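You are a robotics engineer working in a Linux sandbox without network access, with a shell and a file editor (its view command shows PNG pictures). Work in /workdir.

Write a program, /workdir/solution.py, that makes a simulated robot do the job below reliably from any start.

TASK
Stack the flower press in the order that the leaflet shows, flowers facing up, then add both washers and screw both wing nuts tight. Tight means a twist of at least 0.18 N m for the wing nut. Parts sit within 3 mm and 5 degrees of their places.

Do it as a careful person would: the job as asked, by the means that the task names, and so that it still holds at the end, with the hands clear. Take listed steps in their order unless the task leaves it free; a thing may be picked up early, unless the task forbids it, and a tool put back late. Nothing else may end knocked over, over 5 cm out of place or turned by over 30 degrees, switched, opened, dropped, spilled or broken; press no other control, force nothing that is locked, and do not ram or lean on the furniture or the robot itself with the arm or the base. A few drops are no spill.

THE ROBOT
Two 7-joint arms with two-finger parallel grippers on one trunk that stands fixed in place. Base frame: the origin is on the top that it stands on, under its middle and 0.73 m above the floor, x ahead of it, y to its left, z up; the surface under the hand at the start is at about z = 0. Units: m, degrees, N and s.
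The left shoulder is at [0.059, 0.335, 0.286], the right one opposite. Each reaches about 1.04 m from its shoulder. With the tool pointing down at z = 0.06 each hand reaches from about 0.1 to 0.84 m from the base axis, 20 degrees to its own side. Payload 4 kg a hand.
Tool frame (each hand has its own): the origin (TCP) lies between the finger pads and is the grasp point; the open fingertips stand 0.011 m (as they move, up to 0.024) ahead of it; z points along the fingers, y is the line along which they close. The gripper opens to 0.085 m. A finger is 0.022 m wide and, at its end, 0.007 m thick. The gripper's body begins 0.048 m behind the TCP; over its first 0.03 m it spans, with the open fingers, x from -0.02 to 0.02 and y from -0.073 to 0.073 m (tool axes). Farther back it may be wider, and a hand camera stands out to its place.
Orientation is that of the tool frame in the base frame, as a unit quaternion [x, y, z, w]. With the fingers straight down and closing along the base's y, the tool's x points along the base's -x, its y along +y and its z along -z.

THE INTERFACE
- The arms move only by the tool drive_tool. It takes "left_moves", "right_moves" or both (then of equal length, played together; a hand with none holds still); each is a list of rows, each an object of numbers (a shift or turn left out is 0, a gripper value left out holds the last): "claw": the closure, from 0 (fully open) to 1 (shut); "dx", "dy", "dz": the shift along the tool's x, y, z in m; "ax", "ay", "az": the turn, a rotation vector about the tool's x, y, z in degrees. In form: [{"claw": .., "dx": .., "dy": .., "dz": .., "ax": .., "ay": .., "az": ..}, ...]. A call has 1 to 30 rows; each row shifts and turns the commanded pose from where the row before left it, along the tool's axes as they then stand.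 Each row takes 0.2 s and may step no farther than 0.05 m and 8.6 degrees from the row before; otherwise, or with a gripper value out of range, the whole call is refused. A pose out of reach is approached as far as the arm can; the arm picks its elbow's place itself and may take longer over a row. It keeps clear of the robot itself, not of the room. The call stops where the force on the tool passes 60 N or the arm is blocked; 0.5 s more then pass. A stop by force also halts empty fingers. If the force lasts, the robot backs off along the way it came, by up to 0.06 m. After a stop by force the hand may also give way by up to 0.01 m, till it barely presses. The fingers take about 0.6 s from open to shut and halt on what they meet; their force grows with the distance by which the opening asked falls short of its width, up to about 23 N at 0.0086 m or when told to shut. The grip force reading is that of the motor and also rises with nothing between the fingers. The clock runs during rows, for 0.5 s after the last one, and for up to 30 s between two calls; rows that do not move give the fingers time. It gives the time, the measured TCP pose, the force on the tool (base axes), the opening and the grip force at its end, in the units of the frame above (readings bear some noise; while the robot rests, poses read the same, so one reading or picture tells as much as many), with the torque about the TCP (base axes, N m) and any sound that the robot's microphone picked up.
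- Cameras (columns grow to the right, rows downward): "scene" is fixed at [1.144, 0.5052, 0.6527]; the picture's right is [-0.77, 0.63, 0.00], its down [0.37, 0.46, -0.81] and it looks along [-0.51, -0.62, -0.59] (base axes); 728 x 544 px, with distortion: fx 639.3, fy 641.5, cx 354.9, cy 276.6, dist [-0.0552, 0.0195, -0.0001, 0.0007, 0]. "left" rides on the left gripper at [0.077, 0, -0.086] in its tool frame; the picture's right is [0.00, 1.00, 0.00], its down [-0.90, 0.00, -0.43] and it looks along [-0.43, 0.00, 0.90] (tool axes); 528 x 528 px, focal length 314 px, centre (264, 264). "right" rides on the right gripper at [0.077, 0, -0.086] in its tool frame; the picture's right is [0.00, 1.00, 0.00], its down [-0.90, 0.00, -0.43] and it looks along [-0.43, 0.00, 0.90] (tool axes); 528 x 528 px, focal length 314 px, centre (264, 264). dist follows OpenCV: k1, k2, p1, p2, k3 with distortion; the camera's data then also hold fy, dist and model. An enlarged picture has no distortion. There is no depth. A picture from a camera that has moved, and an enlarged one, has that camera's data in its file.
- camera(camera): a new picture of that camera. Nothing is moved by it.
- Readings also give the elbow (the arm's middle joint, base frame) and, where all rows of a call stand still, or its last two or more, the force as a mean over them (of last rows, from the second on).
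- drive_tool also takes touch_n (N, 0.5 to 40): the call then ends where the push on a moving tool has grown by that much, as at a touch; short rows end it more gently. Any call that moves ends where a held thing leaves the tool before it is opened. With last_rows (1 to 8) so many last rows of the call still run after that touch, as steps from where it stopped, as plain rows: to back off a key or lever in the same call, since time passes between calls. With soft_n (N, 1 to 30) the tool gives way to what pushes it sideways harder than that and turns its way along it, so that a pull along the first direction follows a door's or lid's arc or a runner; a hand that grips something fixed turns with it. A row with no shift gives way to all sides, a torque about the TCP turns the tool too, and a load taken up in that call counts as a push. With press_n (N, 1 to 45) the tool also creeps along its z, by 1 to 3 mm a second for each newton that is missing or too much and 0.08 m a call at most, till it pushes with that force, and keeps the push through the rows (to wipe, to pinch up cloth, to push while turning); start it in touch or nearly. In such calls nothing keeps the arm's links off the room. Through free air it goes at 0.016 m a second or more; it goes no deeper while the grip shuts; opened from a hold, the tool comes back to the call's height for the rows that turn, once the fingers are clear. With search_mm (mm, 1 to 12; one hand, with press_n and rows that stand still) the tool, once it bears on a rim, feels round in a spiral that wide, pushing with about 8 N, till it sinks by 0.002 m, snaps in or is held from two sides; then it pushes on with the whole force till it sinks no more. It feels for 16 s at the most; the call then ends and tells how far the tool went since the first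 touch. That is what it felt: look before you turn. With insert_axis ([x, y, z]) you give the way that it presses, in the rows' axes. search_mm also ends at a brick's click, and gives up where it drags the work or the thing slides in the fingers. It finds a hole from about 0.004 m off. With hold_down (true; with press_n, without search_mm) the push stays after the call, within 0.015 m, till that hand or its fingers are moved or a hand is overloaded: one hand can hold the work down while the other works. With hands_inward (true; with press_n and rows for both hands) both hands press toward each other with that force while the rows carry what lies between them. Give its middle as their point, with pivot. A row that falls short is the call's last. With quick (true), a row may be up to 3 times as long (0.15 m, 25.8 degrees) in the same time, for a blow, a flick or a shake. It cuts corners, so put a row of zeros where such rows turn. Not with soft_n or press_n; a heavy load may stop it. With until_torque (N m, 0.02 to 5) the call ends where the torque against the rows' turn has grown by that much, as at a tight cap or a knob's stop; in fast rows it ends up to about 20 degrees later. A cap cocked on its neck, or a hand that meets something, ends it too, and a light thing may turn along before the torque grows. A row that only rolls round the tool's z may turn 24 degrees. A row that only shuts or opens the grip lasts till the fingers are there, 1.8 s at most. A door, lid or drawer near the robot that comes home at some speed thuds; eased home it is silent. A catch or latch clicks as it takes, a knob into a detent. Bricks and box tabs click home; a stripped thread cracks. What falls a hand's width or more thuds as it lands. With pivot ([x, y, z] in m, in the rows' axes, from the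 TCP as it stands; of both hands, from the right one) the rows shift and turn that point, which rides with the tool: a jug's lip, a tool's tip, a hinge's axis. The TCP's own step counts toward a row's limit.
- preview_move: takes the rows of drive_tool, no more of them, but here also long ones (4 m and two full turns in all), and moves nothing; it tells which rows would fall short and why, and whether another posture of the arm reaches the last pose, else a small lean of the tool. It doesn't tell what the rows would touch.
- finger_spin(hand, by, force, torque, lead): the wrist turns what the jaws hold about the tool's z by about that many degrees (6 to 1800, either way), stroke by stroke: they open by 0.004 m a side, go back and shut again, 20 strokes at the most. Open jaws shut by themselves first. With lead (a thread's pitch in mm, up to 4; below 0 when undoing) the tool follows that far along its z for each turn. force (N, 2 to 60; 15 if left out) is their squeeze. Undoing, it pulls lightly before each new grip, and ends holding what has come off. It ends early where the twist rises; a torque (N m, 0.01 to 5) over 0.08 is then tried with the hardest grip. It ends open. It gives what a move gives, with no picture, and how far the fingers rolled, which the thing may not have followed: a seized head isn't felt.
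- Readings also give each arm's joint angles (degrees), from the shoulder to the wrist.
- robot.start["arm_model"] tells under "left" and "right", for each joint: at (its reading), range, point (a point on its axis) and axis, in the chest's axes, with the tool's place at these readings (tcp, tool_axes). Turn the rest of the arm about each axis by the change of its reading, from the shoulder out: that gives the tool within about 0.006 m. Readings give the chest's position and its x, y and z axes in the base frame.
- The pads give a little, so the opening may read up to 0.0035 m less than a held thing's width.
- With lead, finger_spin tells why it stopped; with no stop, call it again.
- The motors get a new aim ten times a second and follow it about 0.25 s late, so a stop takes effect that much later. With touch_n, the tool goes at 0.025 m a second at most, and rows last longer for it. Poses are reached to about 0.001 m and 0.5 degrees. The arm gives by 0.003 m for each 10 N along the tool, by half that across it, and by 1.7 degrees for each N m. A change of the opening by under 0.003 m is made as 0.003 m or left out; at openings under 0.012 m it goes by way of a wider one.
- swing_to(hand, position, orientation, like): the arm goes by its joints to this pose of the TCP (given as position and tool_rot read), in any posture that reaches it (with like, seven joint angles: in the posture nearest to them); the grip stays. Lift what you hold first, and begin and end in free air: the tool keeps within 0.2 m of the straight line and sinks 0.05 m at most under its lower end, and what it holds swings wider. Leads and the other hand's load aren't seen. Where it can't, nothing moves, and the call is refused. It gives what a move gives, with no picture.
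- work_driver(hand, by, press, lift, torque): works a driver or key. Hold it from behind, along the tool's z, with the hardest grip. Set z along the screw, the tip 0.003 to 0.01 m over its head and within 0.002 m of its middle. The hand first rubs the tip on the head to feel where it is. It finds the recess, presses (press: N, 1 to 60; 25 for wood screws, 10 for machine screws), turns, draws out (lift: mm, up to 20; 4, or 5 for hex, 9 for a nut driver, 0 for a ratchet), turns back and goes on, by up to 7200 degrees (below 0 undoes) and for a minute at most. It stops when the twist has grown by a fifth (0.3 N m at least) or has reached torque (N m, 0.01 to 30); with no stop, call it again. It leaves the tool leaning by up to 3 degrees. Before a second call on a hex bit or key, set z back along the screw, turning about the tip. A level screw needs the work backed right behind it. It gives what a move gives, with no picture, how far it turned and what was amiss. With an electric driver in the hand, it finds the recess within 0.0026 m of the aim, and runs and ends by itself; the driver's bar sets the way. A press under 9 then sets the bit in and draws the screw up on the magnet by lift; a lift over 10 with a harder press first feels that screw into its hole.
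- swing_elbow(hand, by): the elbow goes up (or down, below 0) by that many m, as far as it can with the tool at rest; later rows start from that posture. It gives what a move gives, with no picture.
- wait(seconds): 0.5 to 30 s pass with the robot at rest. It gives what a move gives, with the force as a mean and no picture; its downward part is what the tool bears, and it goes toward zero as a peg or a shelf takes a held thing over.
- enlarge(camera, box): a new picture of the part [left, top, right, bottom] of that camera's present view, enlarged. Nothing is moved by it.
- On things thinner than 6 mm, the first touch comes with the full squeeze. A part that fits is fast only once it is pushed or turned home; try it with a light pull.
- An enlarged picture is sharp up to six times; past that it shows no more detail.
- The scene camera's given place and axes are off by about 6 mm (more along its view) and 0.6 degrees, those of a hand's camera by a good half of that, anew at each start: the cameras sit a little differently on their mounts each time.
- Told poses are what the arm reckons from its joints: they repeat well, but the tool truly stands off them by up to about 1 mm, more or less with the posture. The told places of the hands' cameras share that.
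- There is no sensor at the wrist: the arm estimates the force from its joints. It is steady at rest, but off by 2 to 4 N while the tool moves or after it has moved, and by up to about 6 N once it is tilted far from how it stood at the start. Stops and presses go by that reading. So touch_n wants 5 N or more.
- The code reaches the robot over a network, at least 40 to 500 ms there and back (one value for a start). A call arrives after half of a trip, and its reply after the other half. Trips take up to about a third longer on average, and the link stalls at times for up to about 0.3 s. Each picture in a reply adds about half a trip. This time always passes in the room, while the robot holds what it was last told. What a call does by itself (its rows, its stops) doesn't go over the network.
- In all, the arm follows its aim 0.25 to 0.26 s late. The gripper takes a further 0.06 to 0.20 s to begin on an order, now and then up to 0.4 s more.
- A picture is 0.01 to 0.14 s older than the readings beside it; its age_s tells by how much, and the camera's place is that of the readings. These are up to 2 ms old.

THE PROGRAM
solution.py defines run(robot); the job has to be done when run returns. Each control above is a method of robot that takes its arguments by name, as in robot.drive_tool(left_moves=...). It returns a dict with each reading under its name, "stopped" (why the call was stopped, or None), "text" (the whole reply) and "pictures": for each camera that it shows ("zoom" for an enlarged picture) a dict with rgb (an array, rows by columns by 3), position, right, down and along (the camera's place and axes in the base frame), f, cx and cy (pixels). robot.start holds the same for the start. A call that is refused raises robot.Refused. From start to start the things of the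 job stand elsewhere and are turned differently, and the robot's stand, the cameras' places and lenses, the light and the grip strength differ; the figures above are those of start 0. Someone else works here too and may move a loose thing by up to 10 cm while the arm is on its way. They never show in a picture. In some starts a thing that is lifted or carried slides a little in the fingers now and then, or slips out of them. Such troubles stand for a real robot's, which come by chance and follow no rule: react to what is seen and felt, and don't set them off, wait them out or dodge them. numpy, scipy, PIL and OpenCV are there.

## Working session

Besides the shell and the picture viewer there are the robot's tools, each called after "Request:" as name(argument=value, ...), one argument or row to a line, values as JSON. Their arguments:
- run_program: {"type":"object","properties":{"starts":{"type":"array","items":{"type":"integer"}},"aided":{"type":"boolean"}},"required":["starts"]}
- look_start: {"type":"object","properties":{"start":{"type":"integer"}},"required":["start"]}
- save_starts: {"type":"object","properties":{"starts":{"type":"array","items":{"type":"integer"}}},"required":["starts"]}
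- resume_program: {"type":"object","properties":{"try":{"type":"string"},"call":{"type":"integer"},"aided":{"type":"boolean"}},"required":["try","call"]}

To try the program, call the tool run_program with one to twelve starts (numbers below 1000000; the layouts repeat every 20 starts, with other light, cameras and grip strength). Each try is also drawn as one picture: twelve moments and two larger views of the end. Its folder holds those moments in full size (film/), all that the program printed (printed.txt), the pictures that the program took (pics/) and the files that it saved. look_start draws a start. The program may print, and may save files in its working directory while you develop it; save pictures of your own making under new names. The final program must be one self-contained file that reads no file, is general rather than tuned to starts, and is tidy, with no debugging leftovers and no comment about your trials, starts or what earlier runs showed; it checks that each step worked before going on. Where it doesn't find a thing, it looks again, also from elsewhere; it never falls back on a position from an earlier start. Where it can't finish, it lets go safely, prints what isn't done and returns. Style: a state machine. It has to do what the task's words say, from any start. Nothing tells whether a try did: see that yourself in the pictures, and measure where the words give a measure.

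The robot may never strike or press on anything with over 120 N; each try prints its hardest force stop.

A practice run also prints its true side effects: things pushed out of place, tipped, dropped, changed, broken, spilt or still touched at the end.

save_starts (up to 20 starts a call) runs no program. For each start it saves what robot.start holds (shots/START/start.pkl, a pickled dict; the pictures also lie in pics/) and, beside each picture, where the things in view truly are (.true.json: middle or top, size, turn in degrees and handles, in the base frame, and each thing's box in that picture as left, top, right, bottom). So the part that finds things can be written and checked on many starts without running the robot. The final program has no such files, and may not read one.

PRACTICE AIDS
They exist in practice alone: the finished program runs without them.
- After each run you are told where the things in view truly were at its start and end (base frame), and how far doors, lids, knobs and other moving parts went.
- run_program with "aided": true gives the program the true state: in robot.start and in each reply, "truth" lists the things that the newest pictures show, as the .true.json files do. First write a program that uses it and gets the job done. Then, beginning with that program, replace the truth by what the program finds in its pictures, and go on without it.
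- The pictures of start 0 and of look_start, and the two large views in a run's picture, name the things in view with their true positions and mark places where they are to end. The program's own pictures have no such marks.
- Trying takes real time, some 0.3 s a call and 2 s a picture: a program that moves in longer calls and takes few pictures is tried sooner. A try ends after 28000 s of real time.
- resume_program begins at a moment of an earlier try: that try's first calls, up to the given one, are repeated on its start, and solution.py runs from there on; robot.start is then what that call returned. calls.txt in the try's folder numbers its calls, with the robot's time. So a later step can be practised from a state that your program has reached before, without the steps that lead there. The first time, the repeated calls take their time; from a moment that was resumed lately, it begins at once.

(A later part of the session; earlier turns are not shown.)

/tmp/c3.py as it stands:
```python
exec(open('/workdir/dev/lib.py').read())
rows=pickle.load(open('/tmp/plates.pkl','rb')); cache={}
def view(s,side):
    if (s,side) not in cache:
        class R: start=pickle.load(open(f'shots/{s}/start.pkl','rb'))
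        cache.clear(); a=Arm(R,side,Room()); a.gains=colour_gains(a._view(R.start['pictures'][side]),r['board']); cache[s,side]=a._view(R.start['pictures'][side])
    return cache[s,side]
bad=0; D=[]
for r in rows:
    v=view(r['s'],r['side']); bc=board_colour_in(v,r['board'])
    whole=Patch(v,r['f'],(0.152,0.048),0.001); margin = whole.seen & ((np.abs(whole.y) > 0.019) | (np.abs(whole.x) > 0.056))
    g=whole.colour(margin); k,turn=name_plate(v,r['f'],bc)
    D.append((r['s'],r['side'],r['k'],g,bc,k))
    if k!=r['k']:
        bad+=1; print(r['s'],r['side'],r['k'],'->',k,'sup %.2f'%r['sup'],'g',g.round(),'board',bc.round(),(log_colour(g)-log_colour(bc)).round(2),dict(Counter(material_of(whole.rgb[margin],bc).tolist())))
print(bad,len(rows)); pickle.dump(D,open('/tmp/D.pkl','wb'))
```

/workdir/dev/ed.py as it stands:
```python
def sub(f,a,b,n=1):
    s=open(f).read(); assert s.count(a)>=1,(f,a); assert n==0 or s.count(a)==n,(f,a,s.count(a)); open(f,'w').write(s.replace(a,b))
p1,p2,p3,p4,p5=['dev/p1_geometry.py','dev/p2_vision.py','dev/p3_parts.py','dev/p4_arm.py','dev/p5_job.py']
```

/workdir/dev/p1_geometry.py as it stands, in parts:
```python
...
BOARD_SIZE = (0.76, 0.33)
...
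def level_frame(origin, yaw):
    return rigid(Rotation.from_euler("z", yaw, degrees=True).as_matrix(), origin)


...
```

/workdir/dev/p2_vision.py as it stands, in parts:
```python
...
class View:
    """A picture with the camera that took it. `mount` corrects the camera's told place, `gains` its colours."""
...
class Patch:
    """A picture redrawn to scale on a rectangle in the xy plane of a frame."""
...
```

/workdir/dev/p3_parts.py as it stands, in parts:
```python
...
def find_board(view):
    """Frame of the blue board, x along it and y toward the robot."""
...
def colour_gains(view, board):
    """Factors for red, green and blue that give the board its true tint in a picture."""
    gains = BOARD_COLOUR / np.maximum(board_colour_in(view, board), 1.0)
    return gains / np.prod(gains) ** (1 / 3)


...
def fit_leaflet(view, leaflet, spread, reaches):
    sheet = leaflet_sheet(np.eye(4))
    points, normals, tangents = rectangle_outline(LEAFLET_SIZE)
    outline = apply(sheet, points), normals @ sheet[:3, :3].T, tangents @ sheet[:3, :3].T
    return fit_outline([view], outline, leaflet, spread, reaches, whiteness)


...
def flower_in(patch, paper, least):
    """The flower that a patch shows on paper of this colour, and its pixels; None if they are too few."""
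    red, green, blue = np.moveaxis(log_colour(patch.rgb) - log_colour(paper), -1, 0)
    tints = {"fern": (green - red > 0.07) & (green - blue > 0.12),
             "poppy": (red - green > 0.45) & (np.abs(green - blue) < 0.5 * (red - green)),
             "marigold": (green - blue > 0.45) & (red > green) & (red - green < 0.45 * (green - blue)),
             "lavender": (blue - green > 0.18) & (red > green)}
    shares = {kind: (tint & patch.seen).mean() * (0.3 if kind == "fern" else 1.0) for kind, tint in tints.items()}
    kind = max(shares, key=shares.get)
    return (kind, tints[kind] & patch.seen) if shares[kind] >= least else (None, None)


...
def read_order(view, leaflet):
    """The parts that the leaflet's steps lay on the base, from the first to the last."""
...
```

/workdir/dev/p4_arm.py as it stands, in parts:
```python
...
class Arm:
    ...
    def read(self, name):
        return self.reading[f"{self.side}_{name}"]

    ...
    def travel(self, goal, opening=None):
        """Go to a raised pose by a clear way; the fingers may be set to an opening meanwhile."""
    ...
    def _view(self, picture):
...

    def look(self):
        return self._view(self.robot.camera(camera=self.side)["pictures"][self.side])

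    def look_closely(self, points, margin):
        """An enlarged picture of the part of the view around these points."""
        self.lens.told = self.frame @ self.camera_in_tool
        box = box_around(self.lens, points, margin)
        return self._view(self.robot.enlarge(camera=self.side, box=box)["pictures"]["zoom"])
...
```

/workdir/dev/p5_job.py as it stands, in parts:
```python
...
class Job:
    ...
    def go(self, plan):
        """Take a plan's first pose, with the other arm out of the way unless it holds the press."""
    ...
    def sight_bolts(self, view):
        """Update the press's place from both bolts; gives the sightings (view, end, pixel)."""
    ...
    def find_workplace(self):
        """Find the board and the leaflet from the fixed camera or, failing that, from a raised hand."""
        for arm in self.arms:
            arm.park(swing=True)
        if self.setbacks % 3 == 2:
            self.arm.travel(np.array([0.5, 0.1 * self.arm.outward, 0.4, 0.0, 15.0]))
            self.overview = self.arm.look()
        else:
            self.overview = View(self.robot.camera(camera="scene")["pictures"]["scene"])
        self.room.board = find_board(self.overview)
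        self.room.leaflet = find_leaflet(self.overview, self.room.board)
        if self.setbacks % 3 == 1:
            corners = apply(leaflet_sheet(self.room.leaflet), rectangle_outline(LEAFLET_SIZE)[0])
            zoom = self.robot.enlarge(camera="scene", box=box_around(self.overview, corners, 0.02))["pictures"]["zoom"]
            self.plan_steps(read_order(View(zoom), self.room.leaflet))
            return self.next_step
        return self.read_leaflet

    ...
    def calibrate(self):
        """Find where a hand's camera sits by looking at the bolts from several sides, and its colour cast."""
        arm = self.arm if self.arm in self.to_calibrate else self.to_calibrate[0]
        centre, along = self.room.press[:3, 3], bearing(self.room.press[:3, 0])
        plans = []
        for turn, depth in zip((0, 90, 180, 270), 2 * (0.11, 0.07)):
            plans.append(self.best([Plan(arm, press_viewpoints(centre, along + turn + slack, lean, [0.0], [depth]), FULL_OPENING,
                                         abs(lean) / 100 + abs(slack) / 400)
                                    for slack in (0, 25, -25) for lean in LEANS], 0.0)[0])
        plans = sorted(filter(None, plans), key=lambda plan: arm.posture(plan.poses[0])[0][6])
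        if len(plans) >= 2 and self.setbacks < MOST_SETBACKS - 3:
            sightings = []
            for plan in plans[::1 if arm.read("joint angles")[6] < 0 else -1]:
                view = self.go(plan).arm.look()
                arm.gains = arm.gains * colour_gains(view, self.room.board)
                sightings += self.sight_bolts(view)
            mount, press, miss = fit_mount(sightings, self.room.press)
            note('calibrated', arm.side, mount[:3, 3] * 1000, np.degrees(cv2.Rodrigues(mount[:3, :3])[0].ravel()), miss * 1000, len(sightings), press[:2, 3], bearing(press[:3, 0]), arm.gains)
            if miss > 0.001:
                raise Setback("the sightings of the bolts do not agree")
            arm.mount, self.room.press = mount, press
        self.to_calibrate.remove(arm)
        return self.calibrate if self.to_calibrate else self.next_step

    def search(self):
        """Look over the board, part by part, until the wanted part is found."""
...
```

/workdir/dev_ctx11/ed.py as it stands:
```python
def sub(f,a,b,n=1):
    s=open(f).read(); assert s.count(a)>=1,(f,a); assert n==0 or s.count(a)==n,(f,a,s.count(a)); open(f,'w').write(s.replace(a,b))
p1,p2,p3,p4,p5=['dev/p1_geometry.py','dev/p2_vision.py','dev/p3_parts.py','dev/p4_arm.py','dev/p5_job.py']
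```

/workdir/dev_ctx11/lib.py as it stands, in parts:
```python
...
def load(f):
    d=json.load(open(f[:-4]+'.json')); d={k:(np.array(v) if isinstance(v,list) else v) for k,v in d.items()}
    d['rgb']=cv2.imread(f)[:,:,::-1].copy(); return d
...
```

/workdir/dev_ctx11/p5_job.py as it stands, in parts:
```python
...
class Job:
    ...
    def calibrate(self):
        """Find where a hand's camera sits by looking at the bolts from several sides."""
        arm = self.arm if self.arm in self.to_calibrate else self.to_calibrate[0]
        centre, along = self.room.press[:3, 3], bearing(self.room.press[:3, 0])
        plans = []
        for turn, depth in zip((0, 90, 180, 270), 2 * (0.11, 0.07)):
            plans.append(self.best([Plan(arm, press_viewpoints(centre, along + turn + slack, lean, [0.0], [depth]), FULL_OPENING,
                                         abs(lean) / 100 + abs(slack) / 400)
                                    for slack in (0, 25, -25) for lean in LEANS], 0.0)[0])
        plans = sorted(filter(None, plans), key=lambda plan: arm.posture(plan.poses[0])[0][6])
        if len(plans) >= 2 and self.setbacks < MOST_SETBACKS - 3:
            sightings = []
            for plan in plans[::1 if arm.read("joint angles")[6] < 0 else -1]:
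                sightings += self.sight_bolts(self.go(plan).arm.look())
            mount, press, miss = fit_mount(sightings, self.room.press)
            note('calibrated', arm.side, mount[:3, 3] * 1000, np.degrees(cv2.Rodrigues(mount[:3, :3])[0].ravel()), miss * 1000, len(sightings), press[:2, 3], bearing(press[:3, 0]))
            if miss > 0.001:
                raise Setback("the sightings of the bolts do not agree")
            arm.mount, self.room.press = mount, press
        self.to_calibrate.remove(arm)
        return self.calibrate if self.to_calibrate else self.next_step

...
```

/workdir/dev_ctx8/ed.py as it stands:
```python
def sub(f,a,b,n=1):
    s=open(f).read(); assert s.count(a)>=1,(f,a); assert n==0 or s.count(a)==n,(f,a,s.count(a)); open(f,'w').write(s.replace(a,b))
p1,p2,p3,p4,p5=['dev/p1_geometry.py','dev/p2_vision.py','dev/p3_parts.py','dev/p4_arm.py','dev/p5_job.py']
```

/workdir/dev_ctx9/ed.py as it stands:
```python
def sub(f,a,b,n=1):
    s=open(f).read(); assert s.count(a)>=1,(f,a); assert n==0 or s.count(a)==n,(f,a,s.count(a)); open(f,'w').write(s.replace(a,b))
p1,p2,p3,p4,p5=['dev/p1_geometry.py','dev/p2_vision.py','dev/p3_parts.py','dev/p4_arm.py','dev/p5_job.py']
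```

```bash
cd /workdir && cat /tmp/c6.py | head -50; python3 - <<'E'
exec(open('dev/ed.py').read())
sub(p3,'"poppy": (red - green > 0.45)','"poppy": (red - green > 0.3)')
sub(p3,'"marigold": (green - blue > 0.45)','"marigold": (green - blue > 0.35)')
sub(p3,'"lavender": (blue - green > 0.18)','"lavender": (blue - green > 0.14)')
E
python3 /tmp/c3.py | tail -1
```

```text
exec(open('/workdir/dev/lib.py').read())
cv2.setNumThreads(1)
for s in STARTS[int(sys.argv[1])::2]:
    class R: start=pickle.load(open(f'shots/{s}/start.pkl','rb'))
    T=things(s); sv=View(R.start['pictures']['scene'])
    try:
        board=find_board(sv); leaf=find_leaflet(sv,board)
    except Setback as e: print(s,'FAIL',e); continue
    for t in T:
        if 'leaflet' in t['name'] and 'centre' in t:
            tl=level_frame(at_height(t['centre'],0)+0.0965*heading(t['yaw']-90),t['yaw'])
            if gap(tl[:3,3],leaf[:3,3])>0.03 or abs(wrap(bearing(tl[:3,0])-bearing(leaf[:3,0])))>3: print(s,'leaflet off',slip_text(tl,leaf))
            break
    room=Room(); room.board=board
    for side in ('left','right'):
        arm=Arm(R,side,room); v=arm._view(R.start['pictures'][side])
        try: arm.gains=colour_gains(v,board); v=arm._view(R.start['pictures'][side])
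        except Setback: pass
        for t in json.load(open(f'shots/{s}/pics/000_{side}.true.json'))['things']:
            if t['name'] not in('wing nut','washer') or 'centre' not in t: continue
            c=np.array(t['centre'])
            if not v.sees(c+ring(0.03,8)[0]).all() or v.pixels_per_metre(c)<750: continue
            f=(find_nuts if 'nut' in t['name'] else find_washers)(v,level_frame(at_height(c,BOARD_Z if 'nut' in t['name'] else RAIL_Z),0.),(0.07,0.07))
            ok=[p for p in f if gap(p.centre,c)<0.018]
            print('R',s,side,t['name'].split()[-1],'%.2f'%max([p.score for p in ok],default=0),len(f)-len(ok),int(v.pixels_per_metre(c)))
12 927
```

```bash
cd /workdir && ls runs | tr '\n' ' '; ls runs/039*/ runs/039*/pics | head -30; cat dev/ed.py
```

```text
002_start0 003_start0 005_start0 006_start0 006_start1 007_start1 008_start1 009_start1 009_start10 009_start8 010_start1 011_start1 012_start1 013_start1 014_start1 015_start1 016_start1 017_start1 018_start1 019_start1 020_start1 021_start1 022_start1 023_start6 024_start6 025_start2 025_start6 026_start2 027_start2 028_start106 029_start116 029_start118 030_start116 031_start116 032_start116 033_start116 034_start116 035_start116 036_start123 036_start127 036_start131 036_start137 037_start127 038_start127 039_start135 runs/039_start135/:
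calls.txt
film
film.png
job122.pkl
job73.pkl
job99.pkl
pics
printed.txt
solution.py

runs/039_start135/pics:
000_left.json
000_left.png
000_right.json
000_right.png
000_scene.json
000_scene.png
007_scene.json
007_scene.png
009_right.json
009_right.png
015_scene.json
015_scene.png
016_zoom.json
016_zoom.png
019_right.json
019_right.png
022_right.json
022_right.png
def sub(f,a,b,n=1):
    s=open(f).read(); assert s.count(a)>=1,(f,a); assert n==0 or s.count(a)==n,(f,a,s.count(a)); open(f,'w').write(s.replace(a,b))
p1,p2,p3,p4,p5=['dev/p1_geometry.py','dev/p2_vision.py','dev/p3_parts.py','dev/p4_arm.py','dev/p5_job.py']
```

```bash
cd /workdir && cat > /tmp/c12.py <<'E'
exec(open('/workdir/dev/lib.py').read())
import re
for d in sorted(glob.glob('runs/0[23]*')):
    t=open(d+'/printed.txt').read()
    m=re.search(r'leaflet \[.*?\] \[(.*?)\] (\S+) ',t)
    if not m: continue
    leaf=level_frame(np.array(m.group(1).split(),float),float(m.group(2)))
    fs=[f for f in sorted(glob.glob(d+'/pics/0[01]*.png')) if '000_' not in f]
    out=[]
    for f in fs[:4]:
        p=load(f); v=View(p)
        if 'zoom' in f and np.linalg.norm(np.array(p['position'])-[1.14,.5,.65])>0.2: continue
        try:
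            l,s=fit_leaflet(v,leaf,(0.03, 0.03, 0.004, 0.005, 0.005, 0.03), (0.04, 0.025, 0.012, 0.004))
            if s<0.7: continue
            o=''.join(k[0] if k!='lid' else 'L' for k in read_order(v,l))
        except Setback as e: o='FAIL'
        out.append((os.path.basename(f),o))
    print(d,out)
E
python3 /tmp/c12.py; cut -c1-150 runs/039_start135/printed.txt | head -30
```

```text
runs/022_start1 []
runs/023_start6 []
runs/024_start6 []
runs/025_start6 []
runs/028_start106 [('006_scene.png', 'sfspsmslsL'), ('009_left.png', 'sfspsmslsL')]
runs/029_start116 [('007_scene.png', 'sfspsmslsL'), ('010_left.png', 'sfspsmslsL'), ('012_left.png', 'FAIL'), ('015_left.png', 'FAIL')]
runs/029_start118 [('007_scene.png', 'sfspsmslsL'), ('010_left.png', 'sfspsmslsL'), ('012_left.png', 'FAIL'), ('015_left.png', 'FAIL')]
runs/036_start123 [('007_scene.png', 'sfspsmslsL'), ('010_right.png', 'sfspsmslsL')]
runs/036_start127 [('006_scene.png', 'sfspsmslsL'), ('008_right.png', 'sfspsmslsL')]
runs/036_start131 [('007_scene.png', 'sfspsmslsL'), ('010_left.png', 'sfspsmslsL'), ('012_left.png', 'FAIL'), ('015_left.png', 'FAIL')]
runs/036_start137 [('007_scene.png', 'FAIL'), ('010_left.png', 'sfspsmslsL')]
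runs/037_start127 [('006_scene.png', 'sfspsmslsL'), ('008_right.png', 'sfspsmslsL')]
runs/038_start127 [('006_scene.png', 'sfspsmslsL'), ('008_right.png', 'sfspsmslsL')]
runs/039_start135 [('007_scene.png', 'sfspsmslsL'), ('009_right.png', 'FAIL'), ('015_scene.png', 'sfspsmslsL')]
> find_workplace  t 0 n 0 cpu 1
> read_leaflet  t 13.7 n 5 cpu 2
     plan right [ 0.384 -0.108  0.436 44.235  0.   ] 0.53
     q r [-2, 19, -56, 69, 16, 101, -5] swivel 24 [ 0.2 -0.   0.3] [-0.2 -0.4  0.2]
     leaflet [ 0.106 10.022 -6.353] [ 0.409 -0.071  0.001] 134.563 0.957
Setback: the leaflet cannot be read from here.
> recover  t 18.8 n 7 cpu 2
> find_workplace  t 20.4 n 8 cpu 2
> locate_press ('spacer', 0) t 25.5 n 12 cpu 4
     plan right [ 0.505  0.09   0.258 46.     0.   ] 0.654
     q r [27, 52, -48, 46, 36, 92, -14] swivel 40 [ 0.3  1.3 -0.6] [ 0.1  0.2 -0.1]
     press [0.51  0.091 0.017] 135.261
     stock lid 421,1,22.8 y135 t1 s1.88 | spacer 600,182,14.7 y134 t1 s1.76
> calibrate ('spacer', 0) t 32.9 n 14 cpu 11
     q r [35, 51, -30, 55, 23, 79, -104] swivel 26 [-0.3  0.2  0.3] [-0.2 -0.2 -0.3]
     bolts [ 3.858 -1.313] 128.977 135.195
     q r [19, 53, -51, 72, 41, 73, -24] swivel 42 [-0.7 -0.7  0.5] [ 0.3  0.3 -0.1]
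     bolts [-2.69   1.525] 128.135 135.28
     q r [17, 62, -67, 54, 54, 90, 70] swivel 58 [ 0.  -0.4  0. ] [-0.   0.2  0. ]
     bolts [-1.929 -2.617] 128.96 135.189
     q r [18, 65, -72, 66, 69, 81, 121] swivel 64 [ 0.5  0.5 -0.3] [ 0.1 -0.3 -0.1]
     bolts [ 1.301 -1.962] 128.117 135.167
     calibrated right [ 1.529  2.364 -3.913] [-0.032  0.123  0.038] 0.233 8 [0.512 0.089] 135.225
> calibrate ('spacer', 0) t 58.6 n 30 cpu 13
     q r [-82, 31, -72, 74, 30, 95, 66] swivel 40 [ 0.5 -0.5 -0.4] [-0.3 -0.  -0.1]
     q l [3, 36, -37, 88, 18, 55, -152] swivel 22 [ 0.1  0.5 -0.7] [-0.1  0.  -0.1]
     bolts [-1.    -1.344] 134.4 135.679
     q l [6, 44, -48, 88, 35, 64, -107] swivel 34 [ 0.6 -0.2 -0.5] [ 0.2 -0.  -0.3]
     bolts [-1.247  2.188] 135.075 135.629
     q l [-12, 50, -73, 91, 48, 76, -23] swivel 52 [-0.4 -0.1  0.1] [-0.1 -0.1 -0.1]
```

```bash
cd /workdir && cat > /tmp/c13.py <<'E'
exec(open('/workdir/dev/lib.py').read())
import re
for d,n in [('028_start106','009_left'),('029_start116','010_left'),('029_start118','010_left'),('036_start123','010_right'),('036_start127','008_right'),('036_start131','010_left'),('036_start137','010_left'),('039_start135','009_right')]:
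    d='runs/'+d
    t=open(d+'/printed.txt').read()
    m=re.search(r'leaflet \[.*?\] \[(.*?)\] (\S+) ',t)
    leaf=level_frame(np.array(m.group(1).split(),float),float(m.group(2)))
    board=find_board(View(load(sorted(glob.glob(d+'/pics/00[1-9]_scene.png'))[0])))
    p=load(f'{d}/pics/{n}.png'); v=View(p)
    pa=Patch(v, board, np.subtract(BOARD_SIZE, 0.04), 0.004)
    g=colour_gains(v,board); v=View(p,None,g)
    try: o=''.join(k[0] if k!='lid' else 'L' for k in read_order(v,leaf))
    except Setback: o='FAIL'
    print(d,pa.seen.sum(),g,o)
E
python3 /tmp/c13.py
```

```text
runs/028_start106 1957 [0.9897 1.0051 1.0053] sfspsmslsL
runs/029_start116 854 [0.9422 0.969  1.0953] sfspsmslsL
runs/029_start118 3301 [1.1322 0.9851 0.8966] sfspsmslsL
runs/036_start123 3368 [1.0393 1.0184 0.9448] sfspsmslsL
runs/036_start127 2135 [1.0668 1.0173 0.9215] sfspsmslsL
runs/036_start131 791 [0.9499 1.0025 1.0501] sfspsmslsL
runs/036_start137 3988 [0.9863 1.0085 1.0054] sfspsmslsL
runs/039_start135 5401 [0.6391 1.0935 1.4309] sfspsmslsL
```

```bash
cd /workdir && python3 - <<'E'
exec(open('dev/ed.py').read())
sub(p4,'''    def look(self):
        return self._view(self.robot.camera(camera=self.side)["pictures"][self.side])
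''','''    def look(self):
        """A new picture. Until the camera is calibrated, the board in each one tells its colour cast."""
        picture = self.robot.camera(camera=self.side)["pictures"][self.side]
        if self.mount is None and self.room.board is not None:
            self.gains = self.gains * colour_gains(self._view(picture), self.room.board)
        return self._view(picture)
''')
sub(p5,'''                view = self.go(plan).arm.look()
                arm.gains = arm.gains * colour_gains(view, self.room.board)
                sightings += self.sight_bolts(view)
''','''                sightings += self.sight_bolts(self.go(plan).arm.look())
''')
sub(p5,'from several sides, and its colour cast."""','from several sides."""')
sub(p5,'''        if self.setbacks % 3 == 2:
            self.arm.travel(''','''        self.room.board = None
        if self.setbacks % 3 == 2:
            self.arm.travel(''')
E
grep -n "room.board" dev/p4_arm.py; grep -n "self.board" dev/p4_arm.py; ./build.sh dev/dbg.py
```

```text
428:        if self.mount is None and self.room.board is not None:
429:            self.gains = self.gains * colour_gains(self._view(picture), self.room.board)
80:        self.board = self.leaflet = self.press = self.holder = None
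98:        return BOARD_Z if board_margin(self.board, point) > 0 else 0.001
116:        if self.board is not None:
117:            along = np.abs(apply(invert(self.board), points)[..., 0])
```

Request:
run_program(
  starts=[135],
  aided=true,
)

```text
start 135: the program ran to its end; ended at 1361 s after 752 calls; force stops 0; side effects: none; picture: runs/045_start135/film.png
truly, at the start (base frame, m): press base middle [0.513, 0.088, 0.041], turned 135.0 degrees; cardboard spacer middle [0.794, -0.012, 0.017], turned 133.0 degrees; fern blotter middle [0.352, 0.309, 0.016], turned 136.0 degrees; cardboard spacer middle [0.292, 0.249, 0.017], turned 134.0 degrees; poppy blotter middle [0.734, -0.072, 0.016], turned 133.0 degrees; cardboard spacer middle [0.674, -0.133, 0.017], turned 136.0 degrees; marigold blotter middle [0.232, 0.189, 0.016], turned 134.0 degrees; cardboard spacer middle [0.412, 0.369, 0.017], turned 133.0 degrees; lavender blotter middle [0.613, -0.193, 0.016], turned 136.0 degrees; cardboard spacer middle [0.603, 0.179, 0.017], turned 134.0 degrees; press lid middle [0.422, -0.002, 0.021], turned 135.0 degrees; washer middle [0.651, 0.035, 0.016], turned 135.0 degrees; washer middle [0.46, 0.226, 0.016], turned 135.0 degrees; wing nut middle [0.546, -0.072, 0.015], turned 60.0 degrees; wing nut middle [0.341, 0.093, 0.015], turned 133.0 degrees; flower press leaflet middle [0.343, -0.144, 0.133], turned 134.0 degrees
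truly, at the end (base frame, m): press base middle [0.521, 0.091, 0.041], turned 126.0 degrees; cardboard spacer middle [0.52, 0.091, 0.049], turned 126.0 degrees; fern blotter middle [0.52, 0.091, 0.027], turned 126.0 degrees; cardboard spacer middle [0.521, 0.091, 0.03], turned 126.0 degrees; poppy blotter middle [0.521, 0.091, 0.033], turned 126.0 degrees; cardboard spacer middle [0.52, 0.091, 0.037], turned 126.0 degrees; marigold blotter middle [0.521, 0.092, 0.04], turned 126.0 degrees; cardboard spacer middle [0.522, 0.091, 0.043], turned 126.0 degrees; lavender blotter middle [0.52, 0.091, 0.046], turned 126.0 degrees; cardboard spacer middle [0.521, 0.091, 0.024], turned 126.0 degrees; press lid middle [0.521, 0.091, 0.057], turned 126.0 degrees; washer middle [0.482, 0.144, 0.064], turned 124.0 degrees; washer middle [0.559, 0.037, 0.064], turned 135.0 degrees; wing nut middle [0.559, 0.037, 0.074], turned 96.0 degrees; wing nut middle [0.482, 0.144, 0.074], turned -26.0 degrees
 [ 0.481  0.145  0.122 20.     0.   ] 0.524
     q l [-5, 42, -47, 98, 36, 56, -75] swivel 32 [ 0.6 -1.1  2.9] [0.3 0.1 0.1]
> screw_nut ('nut', 1) t 1311.5 n 730 cpu 177
     nut on bolt [-0.258  0.243 -1.545] 158.753 1.909
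     eased 32.642 {1: 27.365634128679147, -1: -29.464917726996276}
> tighten_nut ('nut', 1) t 1311.5 n 731 cpu 178
     nut on bolt [-0.017 -0.01  -1.531] 158.821 1.791
     plan left [  0.481   0.145   0.122 338.821   0.   ] -0.038
     q l [-10, 46, -57, 98, 44, 61, -41] swivel 40 [-0.7  0.3  0. ] [ 0.4 -0.2 -0.1]
     [480.  146.3  92.3] az -44 F [0.5, 5.0, -2.9] Tz -0.07 w 12.9 [([0.52, 0.09, 0.041], 126.0), ([0.481, 0.144, 0.073], -27.0)]  holder [522.5  37.1  83.8] [-0.3, -3.7, 21.4]
     [480.3 146.   92.3] az -49 F [0.9, 5.8, -0.2] Tz 0.26 w 12.2 [([0.52, 0.09, 0.041], 126.0), ([0.481, 0.144, 0.073], -27.0)]  holder [522.4  37.   83.8] [-0.5, -3.7, 21.3]
     [481.  146.   92.4] az -53 F [1.4, 4.2, 0.0] Tz 1.10 w 13.6 [([0.521, 0.09, 0.041], 126.0), ([0.482, 0.144, 0.073], -27.0)]  holder [522.5  37.1  83.8] [-0.2, -3.4, 21.0]
> check_nut ('nut', 1) t 1325.2 n 739 cpu 179
     nut on bolt [ 0.091  0.561 -2.528] 154.332 1.306
     q l [-69, 21, -40, 74, 13, 89, -39] swivel 18 [-0.4  0.4 -0.5] [-0.2  0.1 -0. ]
     plan left [   0.52     0.092    0.258 -134.       0.   ] 0.65
     q r [-42, 17, 0, 74, 0, 89, -68] swivel 2 [-1.5 -1.4 -0.6] [-0.1 -0.1 -0.1]
     q l [-5, 50, -76, 72, 48, 91, 72] swivel 58 [ 0.8 -1.6  1.1] [-0.2 -0.1 -0. ]
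     press [0.518 0.094 0.063] 126.455
     STEP DONE 15 job746.pkl
> revisit_press ('nut', -1) t 1344.8 n 746 cpu 181
     plan left [ 0.558  0.041  0.122 40.     0.   ] 0.639
     q l [15, 50, -30, 72, 25, 65, -87] swivel 24 [ 0.7 -0.3 -0. ] [ 0.1 -0.1  0. ]
> screw_nut ('nut', -1) t 1351.1 n 747 cpu 181
     nut on bolt [ 1.457 -1.788 -0.621] 96.556 1.437
     eased -29.899 {1: 27.876705631129354, -1: -29.464917726996276}
     STEP DONE 16 job748.pkl
> revisit_press ('nut', 1) t 1351.1 n 748 cpu 182
     plan left [ 0.481  0.145  0.122 40.     0.   ] 0.682
     q l [2, 37, -33, 99, 24, 52, -85] swivel 20 [ 0.2 -1.5 -0.7] [-0.  -0.1 -0.1]
> screw_nut ('nut', 1) t 1354.0 n 749 cpu 182
     nut on bolt [ 0.801 -0.116 -0.581] 154.691 2.056
     eased 28.236 {1: 27.876705631129354, -1: -29.464917726996276}
     STEP DONE 17 job750.pkl
> finish  t 1354.0 n 750 cpu 183
     q l [-53, 17, -14, 74, 4, 89, -71] swivel 6 [ 0.9 -1.1 -1.7] [ 0.1 -0.   0.1]
The press is stacked and both wing nuts are tight.
```

```bash
cd /workdir && ls -l --time-style=full-iso runs/045_start135 | head -30; ls -l --time-style=full-iso runs/045_start135/pics | awk 'NR%40==2' ; ls runs/045_start135/pics/*.png | wc -l; head -5 runs/045_start135/calls.txt; cut -d' ' -f2- runs/045_start135/calls.txt | awk '{print $1,$2,$3}' | head -3
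```

```text
total 2116
-rw-r--r-- 1 agent agent   16623 1970-01-01 00:00:00.000000000 +0000 calls.txt
drwxr-xr-x 2 agent agent    4096 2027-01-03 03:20:19.623693417 +0000 film
-rw-r--r-- 1 agent agent 1762676 1970-01-01 00:00:00.000000000 +0000 film.png
-rw-r--r-- 1 agent agent    6992 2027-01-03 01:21:33.825649546 +0000 job116.pkl
-rw-r--r-- 1 agent agent    7677 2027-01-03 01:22:29.019961014 +0000 job142.pkl
-rw-r--r-- 1 agent agent    7662 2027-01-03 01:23:12.934398974 +0000 job166.pkl
-rw-r--r-- 1 agent agent    7647 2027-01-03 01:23:53.154087611 +0000 job188.pkl
-rw-r--r-- 1 agent agent    7632 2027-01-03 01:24:52.695186768 +0000 job214.pkl
-rw-r--r-- 1 agent agent    7617 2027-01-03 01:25:37.963816417 +0000 job237.pkl
-rw-r--r-- 1 agent agent    7761 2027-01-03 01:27:09.801180994 +0000 job272.pkl
-rw-r--r-- 1 agent agent    7745 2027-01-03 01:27:49.096751280 +0000 job294.pkl
-rw-r--r-- 1 agent agent    7921 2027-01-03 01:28:32.187818192 +0000 job319.pkl
-rw-r--r-- 1 agent agent    7745 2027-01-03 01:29:10.384740362 +0000 job341.pkl
-rw-r--r-- 1 agent agent    8576 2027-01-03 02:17:30.865962646 +0000 job503.pkl
-rw-r--r-- 1 agent agent    6496 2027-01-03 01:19:52.687057106 +0000 job67.pkl
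-rw-r--r-- 1 agent agent    8967 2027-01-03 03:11:01.082731631 +0000 job687.pkl
-rw-r--r-- 1 agent agent   10815 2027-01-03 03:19:32.041927717 +0000 job746.pkl
-rw-r--r-- 1 agent agent   10815 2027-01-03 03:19:39.781254613 +0000 job748.pkl
-rw-r--r-- 1 agent agent   10815 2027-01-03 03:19:43.651691900 +0000 job750.pkl
-rw-r--r-- 1 agent agent    7007 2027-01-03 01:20:51.505444016 +0000 job92.pkl
drwxr-xr-x 2 agent agent   20480 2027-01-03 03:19:42.795163658 +0000 pics
-rw-r--r-- 1 agent agent   60464 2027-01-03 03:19:50.015692169 +0000 printed.txt
-rw-r--r-- 1 agent agent  124149 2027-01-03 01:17:45.667586255 +0000 solution.py
-rw-r--r-- 1 agent agent    197 1970-01-01 00:00:00.000000000 +0000 000_left.json
-rw-r--r-- 1 agent agent    194 1970-01-01 00:00:00.000000000 +0000 039_zoom.json
-rw-r--r-- 1 agent agent    199 1970-01-01 00:00:00.000000000 +0000 098_right.json
-rw-r--r-- 1 agent agent    202 1970-01-01 00:00:00.000000000 +0000 156_zoom.json
-rw-r--r-- 1 agent agent    201 1970-01-01 00:00:00.000000000 +0000 224_left.json
-rw-r--r-- 1 agent agent    199 1970-01-01 00:00:00.000000000 +0000 298_zoom.json
-rw-r--r-- 1 agent agent    199 1970-01-01 00:00:00.000000000 +0000 362_zoom.json
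-rw-r--r-- 1 agent agent    202 1970-01-01 00:00:00.000000000 +0000 483_zoom.json
-rw-r--r-- 1 agent agent    202 1970-01-01 00:00:00.000000000 +0000 624_zoom.json
-rw-r--r-- 1 agent agent    198 1970-01-01 00:00:00.000000000 +0000 763_right.json
197
1 1.3 s drive_tool
2 6.3 s swing_to
3 7.8 s drive_tool
4 13.7 s swing_to
5 14.0 s camera
1.3 s drive_tool
6.3 s swing_to
7.8 s drive_tool
```

```bash
cd /workdir && grep -E "^>|Setback|SOUND" runs/045_start135/printed.txt | cut -c1-90
```

```text
> find_workplace  t 0 n 0 cpu 0
> read_leaflet  t 13.7 n 5 cpu 2
> locate_press ('spacer', 0) t 19.3 n 7 cpu 3
> calibrate ('spacer', 0) t 22.7 n 9 cpu 5
> calibrate ('spacer', 0) t 43.5 n 25 cpu 7
> take_plate ('spacer', 0) t 69.8 n 42 cpu 10
> thread_plate ('spacer', 0) t 92.3 n 50 cpu 11
> check_stack ('spacer', 0) t 109.6 n 66 cpu 11
> search ('fern', 0) t 109.6 n 67 cpu 12
> take_plate ('fern', 0) t 113.2 n 69 cpu 13
> thread_plate ('fern', 0) t 134.1 n 76 cpu 15
> check_stack ('fern', 0) t 151.2 n 91 cpu 15
> take_plate ('spacer', 0) t 151.2 n 92 cpu 15
> thread_plate ('spacer', 0) t 162.3 n 98 cpu 17
> check_stack ('spacer', 0) t 180.8 n 115 cpu 17
> search ('poppy', 0) t 180.8 n 116 cpu 17
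> take_plate ('poppy', 0) t 184.4 n 118 cpu 19
> thread_plate ('poppy', 0) t 198.2 n 124 cpu 20
> check_stack ('poppy', 0) t 216.8 n 141 cpu 21
> take_plate ('spacer', 0) t 216.8 n 142 cpu 21
> thread_plate ('spacer', 0) t 227.5 n 148 cpu 22
> check_stack ('spacer', 0) t 245.6 n 165 cpu 23
> take_plate ('marigold', 0) t 245.6 n 166 cpu 23
> thread_plate ('marigold', 0) t 256.3 n 172 cpu 24
> check_stack ('marigold', 0) t 272.0 n 187 cpu 25
> take_plate ('spacer', 0) t 272.0 n 188 cpu 25
> thread_plate ('spacer', 0) t 289.7 n 195 cpu 26
> check_stack ('spacer', 0) t 309.6 n 213 cpu 27
> take_plate ('lavender', 0) t 309.6 n 214 cpu 27
> thread_plate ('lavender', 0) t 326.7 n 221 cpu 28
> check_stack ('lavender', 0) t 342.6 n 236 cpu 29
> take_plate ('spacer', 0) t 342.6 n 237 cpu 29
> put_down ('spacer', 0) t 363.2 n 244 cpu 32
> take_plate ('spacer', 0) t 372.3 n 249 cpu 34
> thread_plate ('spacer', 0) t 390.9 n 256 cpu 35
> check_stack ('spacer', 0) t 407.7 n 271 cpu 35
> take_plate ('lid', 0) t 407.7 n 272 cpu 35
> thread_plate ('lid', 0) t 418.1 n 278 cpu 37
> check_stack ('lid', 0) t 432.8 n 293 cpu 37
> search ('washer', 1) t 432.8 n 294 cpu 37
> take_washer ('washer', 1) t 436.3 n 296 cpu 38
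> lift_washer ('washer', 1) t 454.4 n 306 cpu 39
> thread_washer ('washer', 1) t 457.7 n 308 cpu 39
> check_washer ('washer', 1) t 468.4 n 318 cpu 39
> take_washer ('washer', -1) t 468.4 n 319 cpu 39
> lift_washer ('washer', -1) t 478.8 n 328 cpu 40
> thread_washer ('washer', -1) t 481.8 n 330 cpu 40
> check_washer ('washer', -1) t 492.8 n 340 cpu 40
> search ('nut', 1) t 492.8 n 341 cpu 40
> take_nut ('nut', 1) t 499.0 n 343 cpu 44
> stand_nut ('nut', 1) t 524.1 n 351 cpu 50
> take_nut ('nut', 1) t 533.2 n 357 cpu 50
> lift_nut ('nut', 1) t 547.8 n 365 cpu 56
> start_nut ('nut', 1) t 551.1 n 367 cpu 56
> screw_nut ('nut', 1) t 573.1 n 378 cpu 56
> hold_press ('nut', 1) t 573.1 n 379 cpu 57
> screw_nut ('nut', 1) t 595.6 n 389 cpu 59
> screw_nut ('nut', 1) t 609.7 n 395 cpu 60
> screw_nut ('nut', 1) t 652.0 n 410 cpu 61
> screw_nut ('nut', 1) t 691.4 n 425 cpu 62
> screw_nut ('nut', 1) t 703.8 n 431 cpu 63
> tighten_nut ('nut', 1) t 703.8 n 432 cpu 64
> tighten_nut ('nut', 1) t 724.5 n 444 cpu 65
> tighten_nut ('nut', 1) t 742.6 n 456 cpu 66
> tighten_nut ('nut', 1) t 759.8 n 468 cpu 67
> tighten_nut ('nut', 1) t 780.9 n 483 cpu 68
> check_nut ('nut', 1) t 799.0 n 496 cpu 69
> take_nut ('nut', -1) t 818.6 n 503 cpu 71
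> take_nut ('nut', -1) t 822.8 n 506 cpu 76
> take_nut ('nut', -1) t 830.4 n 509 cpu 82
> stand_nut ('nut', -1) t 851.8 n 516 cpu 87
> take_nut ('nut', -1) t 862.3 n 522 cpu 87
> stand_nut ('nut', -1) t 877.4 n 530 cpu 93
> take_nut ('nut', -1) t 886.3 n 536 cpu 93
> lift_nut ('nut', -1) t 902.4 n 545 cpu 99
> start_nut ('nut', -1) t 905.8 n 547 cpu 99
> screw_nut ('nut', -1) t 928.5 n 556 cpu 99
> hold_press ('nut', -1) t 928.5 n 557 cpu 100
> screw_nut ('nut', -1) t 946.9 n 567 cpu 101
> screw_nut ('nut', -1) t 961.5 n 573 cpu 102
> screw_nut ('nut', -1) t 1004.1 n 588 cpu 103
> screw_nut ('nut', -1) t 1048.0 n 603 cpu 105
> screw_nut ('nut', -1) t 1061.1 n 609 cpu 106
> tighten_nut ('nut', -1) t 1061.1 n 610 cpu 106
> tighten_nut ('nut', -1) t 1080.5 n 622 cpu 107
> tighten_nut ('nut', -1) t 1098.5 n 634 cpu 108
> tighten_nut ('nut', -1) t 1116.3 n 646 cpu 109
> tighten_nut ('nut', -1) t 1134.0 n 658 cpu 110
> check_nut ('nut', -1) t 1162.2 n 680 cpu 111
> revisit_press ('nut', 1) t 1181.9 n 687 cpu 113
> screw_nut ('nut', 1) t 1187.0 n 688 cpu 113
> search ('nut', 1) t 1187.0 n 690 cpu 114
> take_nut ('nut', 1) t 1192.6 n 692 cpu 119
> take_nut ('nut', 1) t 1200.6 n 695 cpu 126
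> take_nut ('nut', 1) t 1210.0 n 697 cpu 131
> take_nut ('nut', 1) t 1219.0 n 700 cpu 138
> take_nut ('nut', 1) t 1229.0 n 703 cpu 145
> take_nut ('nut', 1) t 1238.2 n 706 cpu 152
> take_nut ('nut', 1) t 1248.1 n 709 cpu 158
> take_nut ('nut', 1) t 1256.8 n 711 cpu 163
> take_nut ('nut', 1) t 1264.0 n 714 cpu 170
Setback: the nut is not where it was seen.
> recover ('nut', 1) t 1280.5 n 717 cpu 175
> revisit_press ('nut', 1) t 1285.9 n 718 cpu 175
> screw_nut ('nut', 1) t 1288.6 n 719 cpu 175
> hold_press ('nut', 1) t 1288.6 n 720 cpu 176
> screw_nut ('nut', 1) t 1311.5 n 730 cpu 177
> tighten_nut ('nut', 1) t 1311.5 n 731 cpu 178
> check_nut ('nut', 1) t 1325.2 n 739 cpu 179
> revisit_press ('nut', -1) t 1344.8 n 746 cpu 181
> screw_nut ('nut', -1) t 1351.1 n 747 cpu 181
> revisit_press ('nut', 1) t 1351.1 n 748 cpu 182
> screw_nut ('nut', 1) t 1354.0 n 749 cpu 182
> finish  t 1354.0 n 750 cpu 183
```

View /workdir/runs/045_start135/film.png

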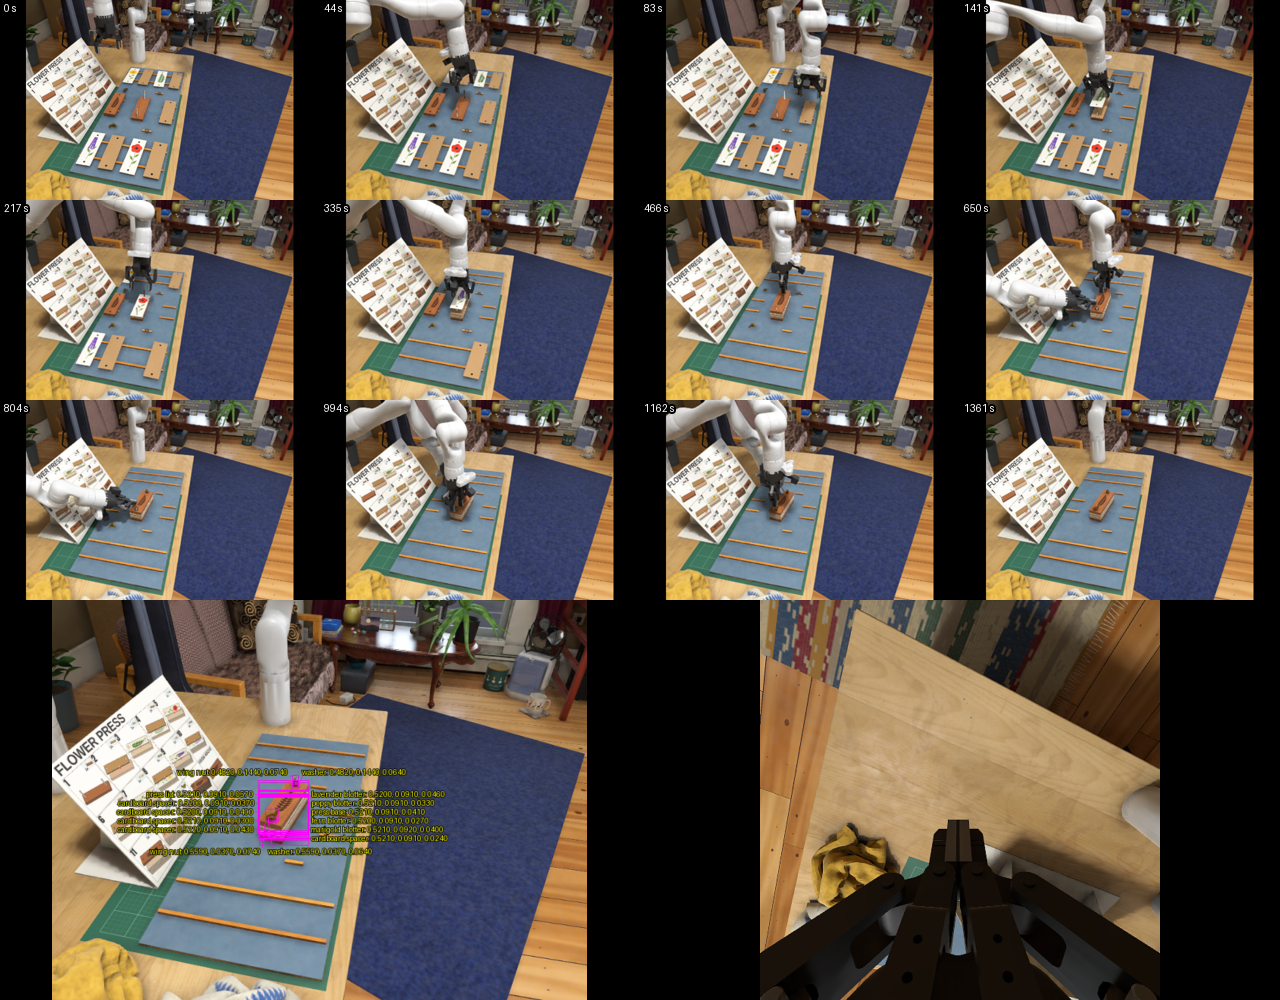

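```bash
cd /workdir && for d in runs/028_start106 runs/029_start118 runs/03[0-5]_start116 runs/027*; do echo $d; ls -l --time-style=+%T -tr $d | grep -E "job|solution|printed" | awk '{printf "%s %s; ", $6,$7}'; echo; grep -E "^> (start_nut|hold_press|check_nut|finish)" $d/printed.txt | cut -c1-60; done
```

```text
runs/028_start106
16:21:31 solution.py; 16:23:22 job64.pkl; 16:23:58 job84.pkl; 16:24:38 job106.pkl; 16:25:32 job133.pkl; 16:26:06 job153.pkl; 16:26:46 job174.pkl; 16:27:39 job199.pkl; 16:28:27 job222.pkl; 16:30:14 job259.pkl; 16:30:50 job279.pkl; 16:31:41 job303.pkl; 16:32:18 job325.pkl; 16:56:52 job489.pkl; 17:28:13 job691.pkl; 17:33:12 job718.pkl; 17:33:21 printed.txt; 
> start_nut ('nut', 1) t 522.1 n 369 cpu 66
> hold_press ('nut', 1) t 634.6 n 420 cpu 70
> check_nut ('nut', 1) t 732.2 n 484 cpu 77
> start_nut ('nut', -1) t 906.7 n 555 cpu 123
> hold_press ('nut', -1) t 1060.1 n 607 cpu 128
> check_nut ('nut', -1) t 1203.5 n 687 cpu 138
> hold_press ('nut', 1) t 1235.1 n 697 cpu 146
> check_nut ('nut', 1) t 1270.3 n 714 cpu 148
> finish  t 1277.3 n 718 cpu 150
runs/029_start118
19:02:45 solution.py; 19:04:38 job66.pkl; 19:05:44 job102.pkl; 19:06:25 job122.pkl; 19:07:11 job145.pkl; 19:08:01 job167.pkl; 19:08:46 job189.pkl; 19:09:31 job211.pkl; 19:12:01 job278.pkl; 19:12:55 job303.pkl; 19:13:42 job326.pkl; 19:14:15 job351.pkl; 19:15:56 job394.pkl; 19:50:55 job582.pkl; 20:30:27 job778.pkl; 20:38:46 job807.pkl; 20:38:49 job809.pkl; 20:38:53 job811.pkl; 20:39:01 printed.txt; 
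> start_nut ('nut', 1) t 561.1 n 420 cpu 65
> hold_press ('nut', 1) t 689.2 n 474 cpu 71
> hold_press ('nut', 1) t 735.8 n 494 cpu 79
> check_nut ('nut', 1) t 849.5 n 575 cpu 87
> start_nut ('nut', -1) t 947.4 n 637 cpu 107
> hold_press ('nut', -1) t 1067.5 n 691 cpu 112
> check_nut ('nut', -1) t 1175.4 n 771 cpu 120
> hold_press ('nut', 1) t 1198.0 n 780 cpu 123
> check_nut ('nut', 1) t 1231.2 n 800 cpu 125
> finish  t 1249.4 n 811 cpu 129
runs/030_start116
20:45:47 solution.py; 20:58:58 printed.txt; 
runs/031_start116
21:00:34 solution.py; 21:07:01 printed.txt; 
runs/032_start116
21:10:15 solution.py; 21:15:49 printed.txt; 
runs/033_start116
21:23:59 solution.py; 21:33:59 job406.pkl; 21:35:49 printed.txt; 
runs/034_start116
21:39:32 solution.py; 21:42:28 printed.txt; 
runs/035_start116
21:44:42 solution.py; 21:56:28 printed.txt; 
runs/027_start2
06:06:45 solution.py; 06:53:09 job543.pkl; 07:27:37 job709.pkl; 07:32:49 job732.pkl; 07:32:53 printed.txt; 
> hold_press ('nut', 1) t 0 n 467 cpu 2
> check_nut ('nut', 1) t 782.6 n 539 cpu 8
> start_nut ('nut', -1) t 829.4 n 569 cpu 18
> hold_press ('nut', -1) t 966.4 n 619 cpu 22
> check_nut ('nut', -1) t 1106.2 n 704 cpu 30
> hold_press ('nut', 1) t 1132.0 n 713 cpu 36
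> check_nut ('nut', 1) t 1157.0 n 728 cpu 38
> finish  t 1165.5 n 732 cpu 39
```

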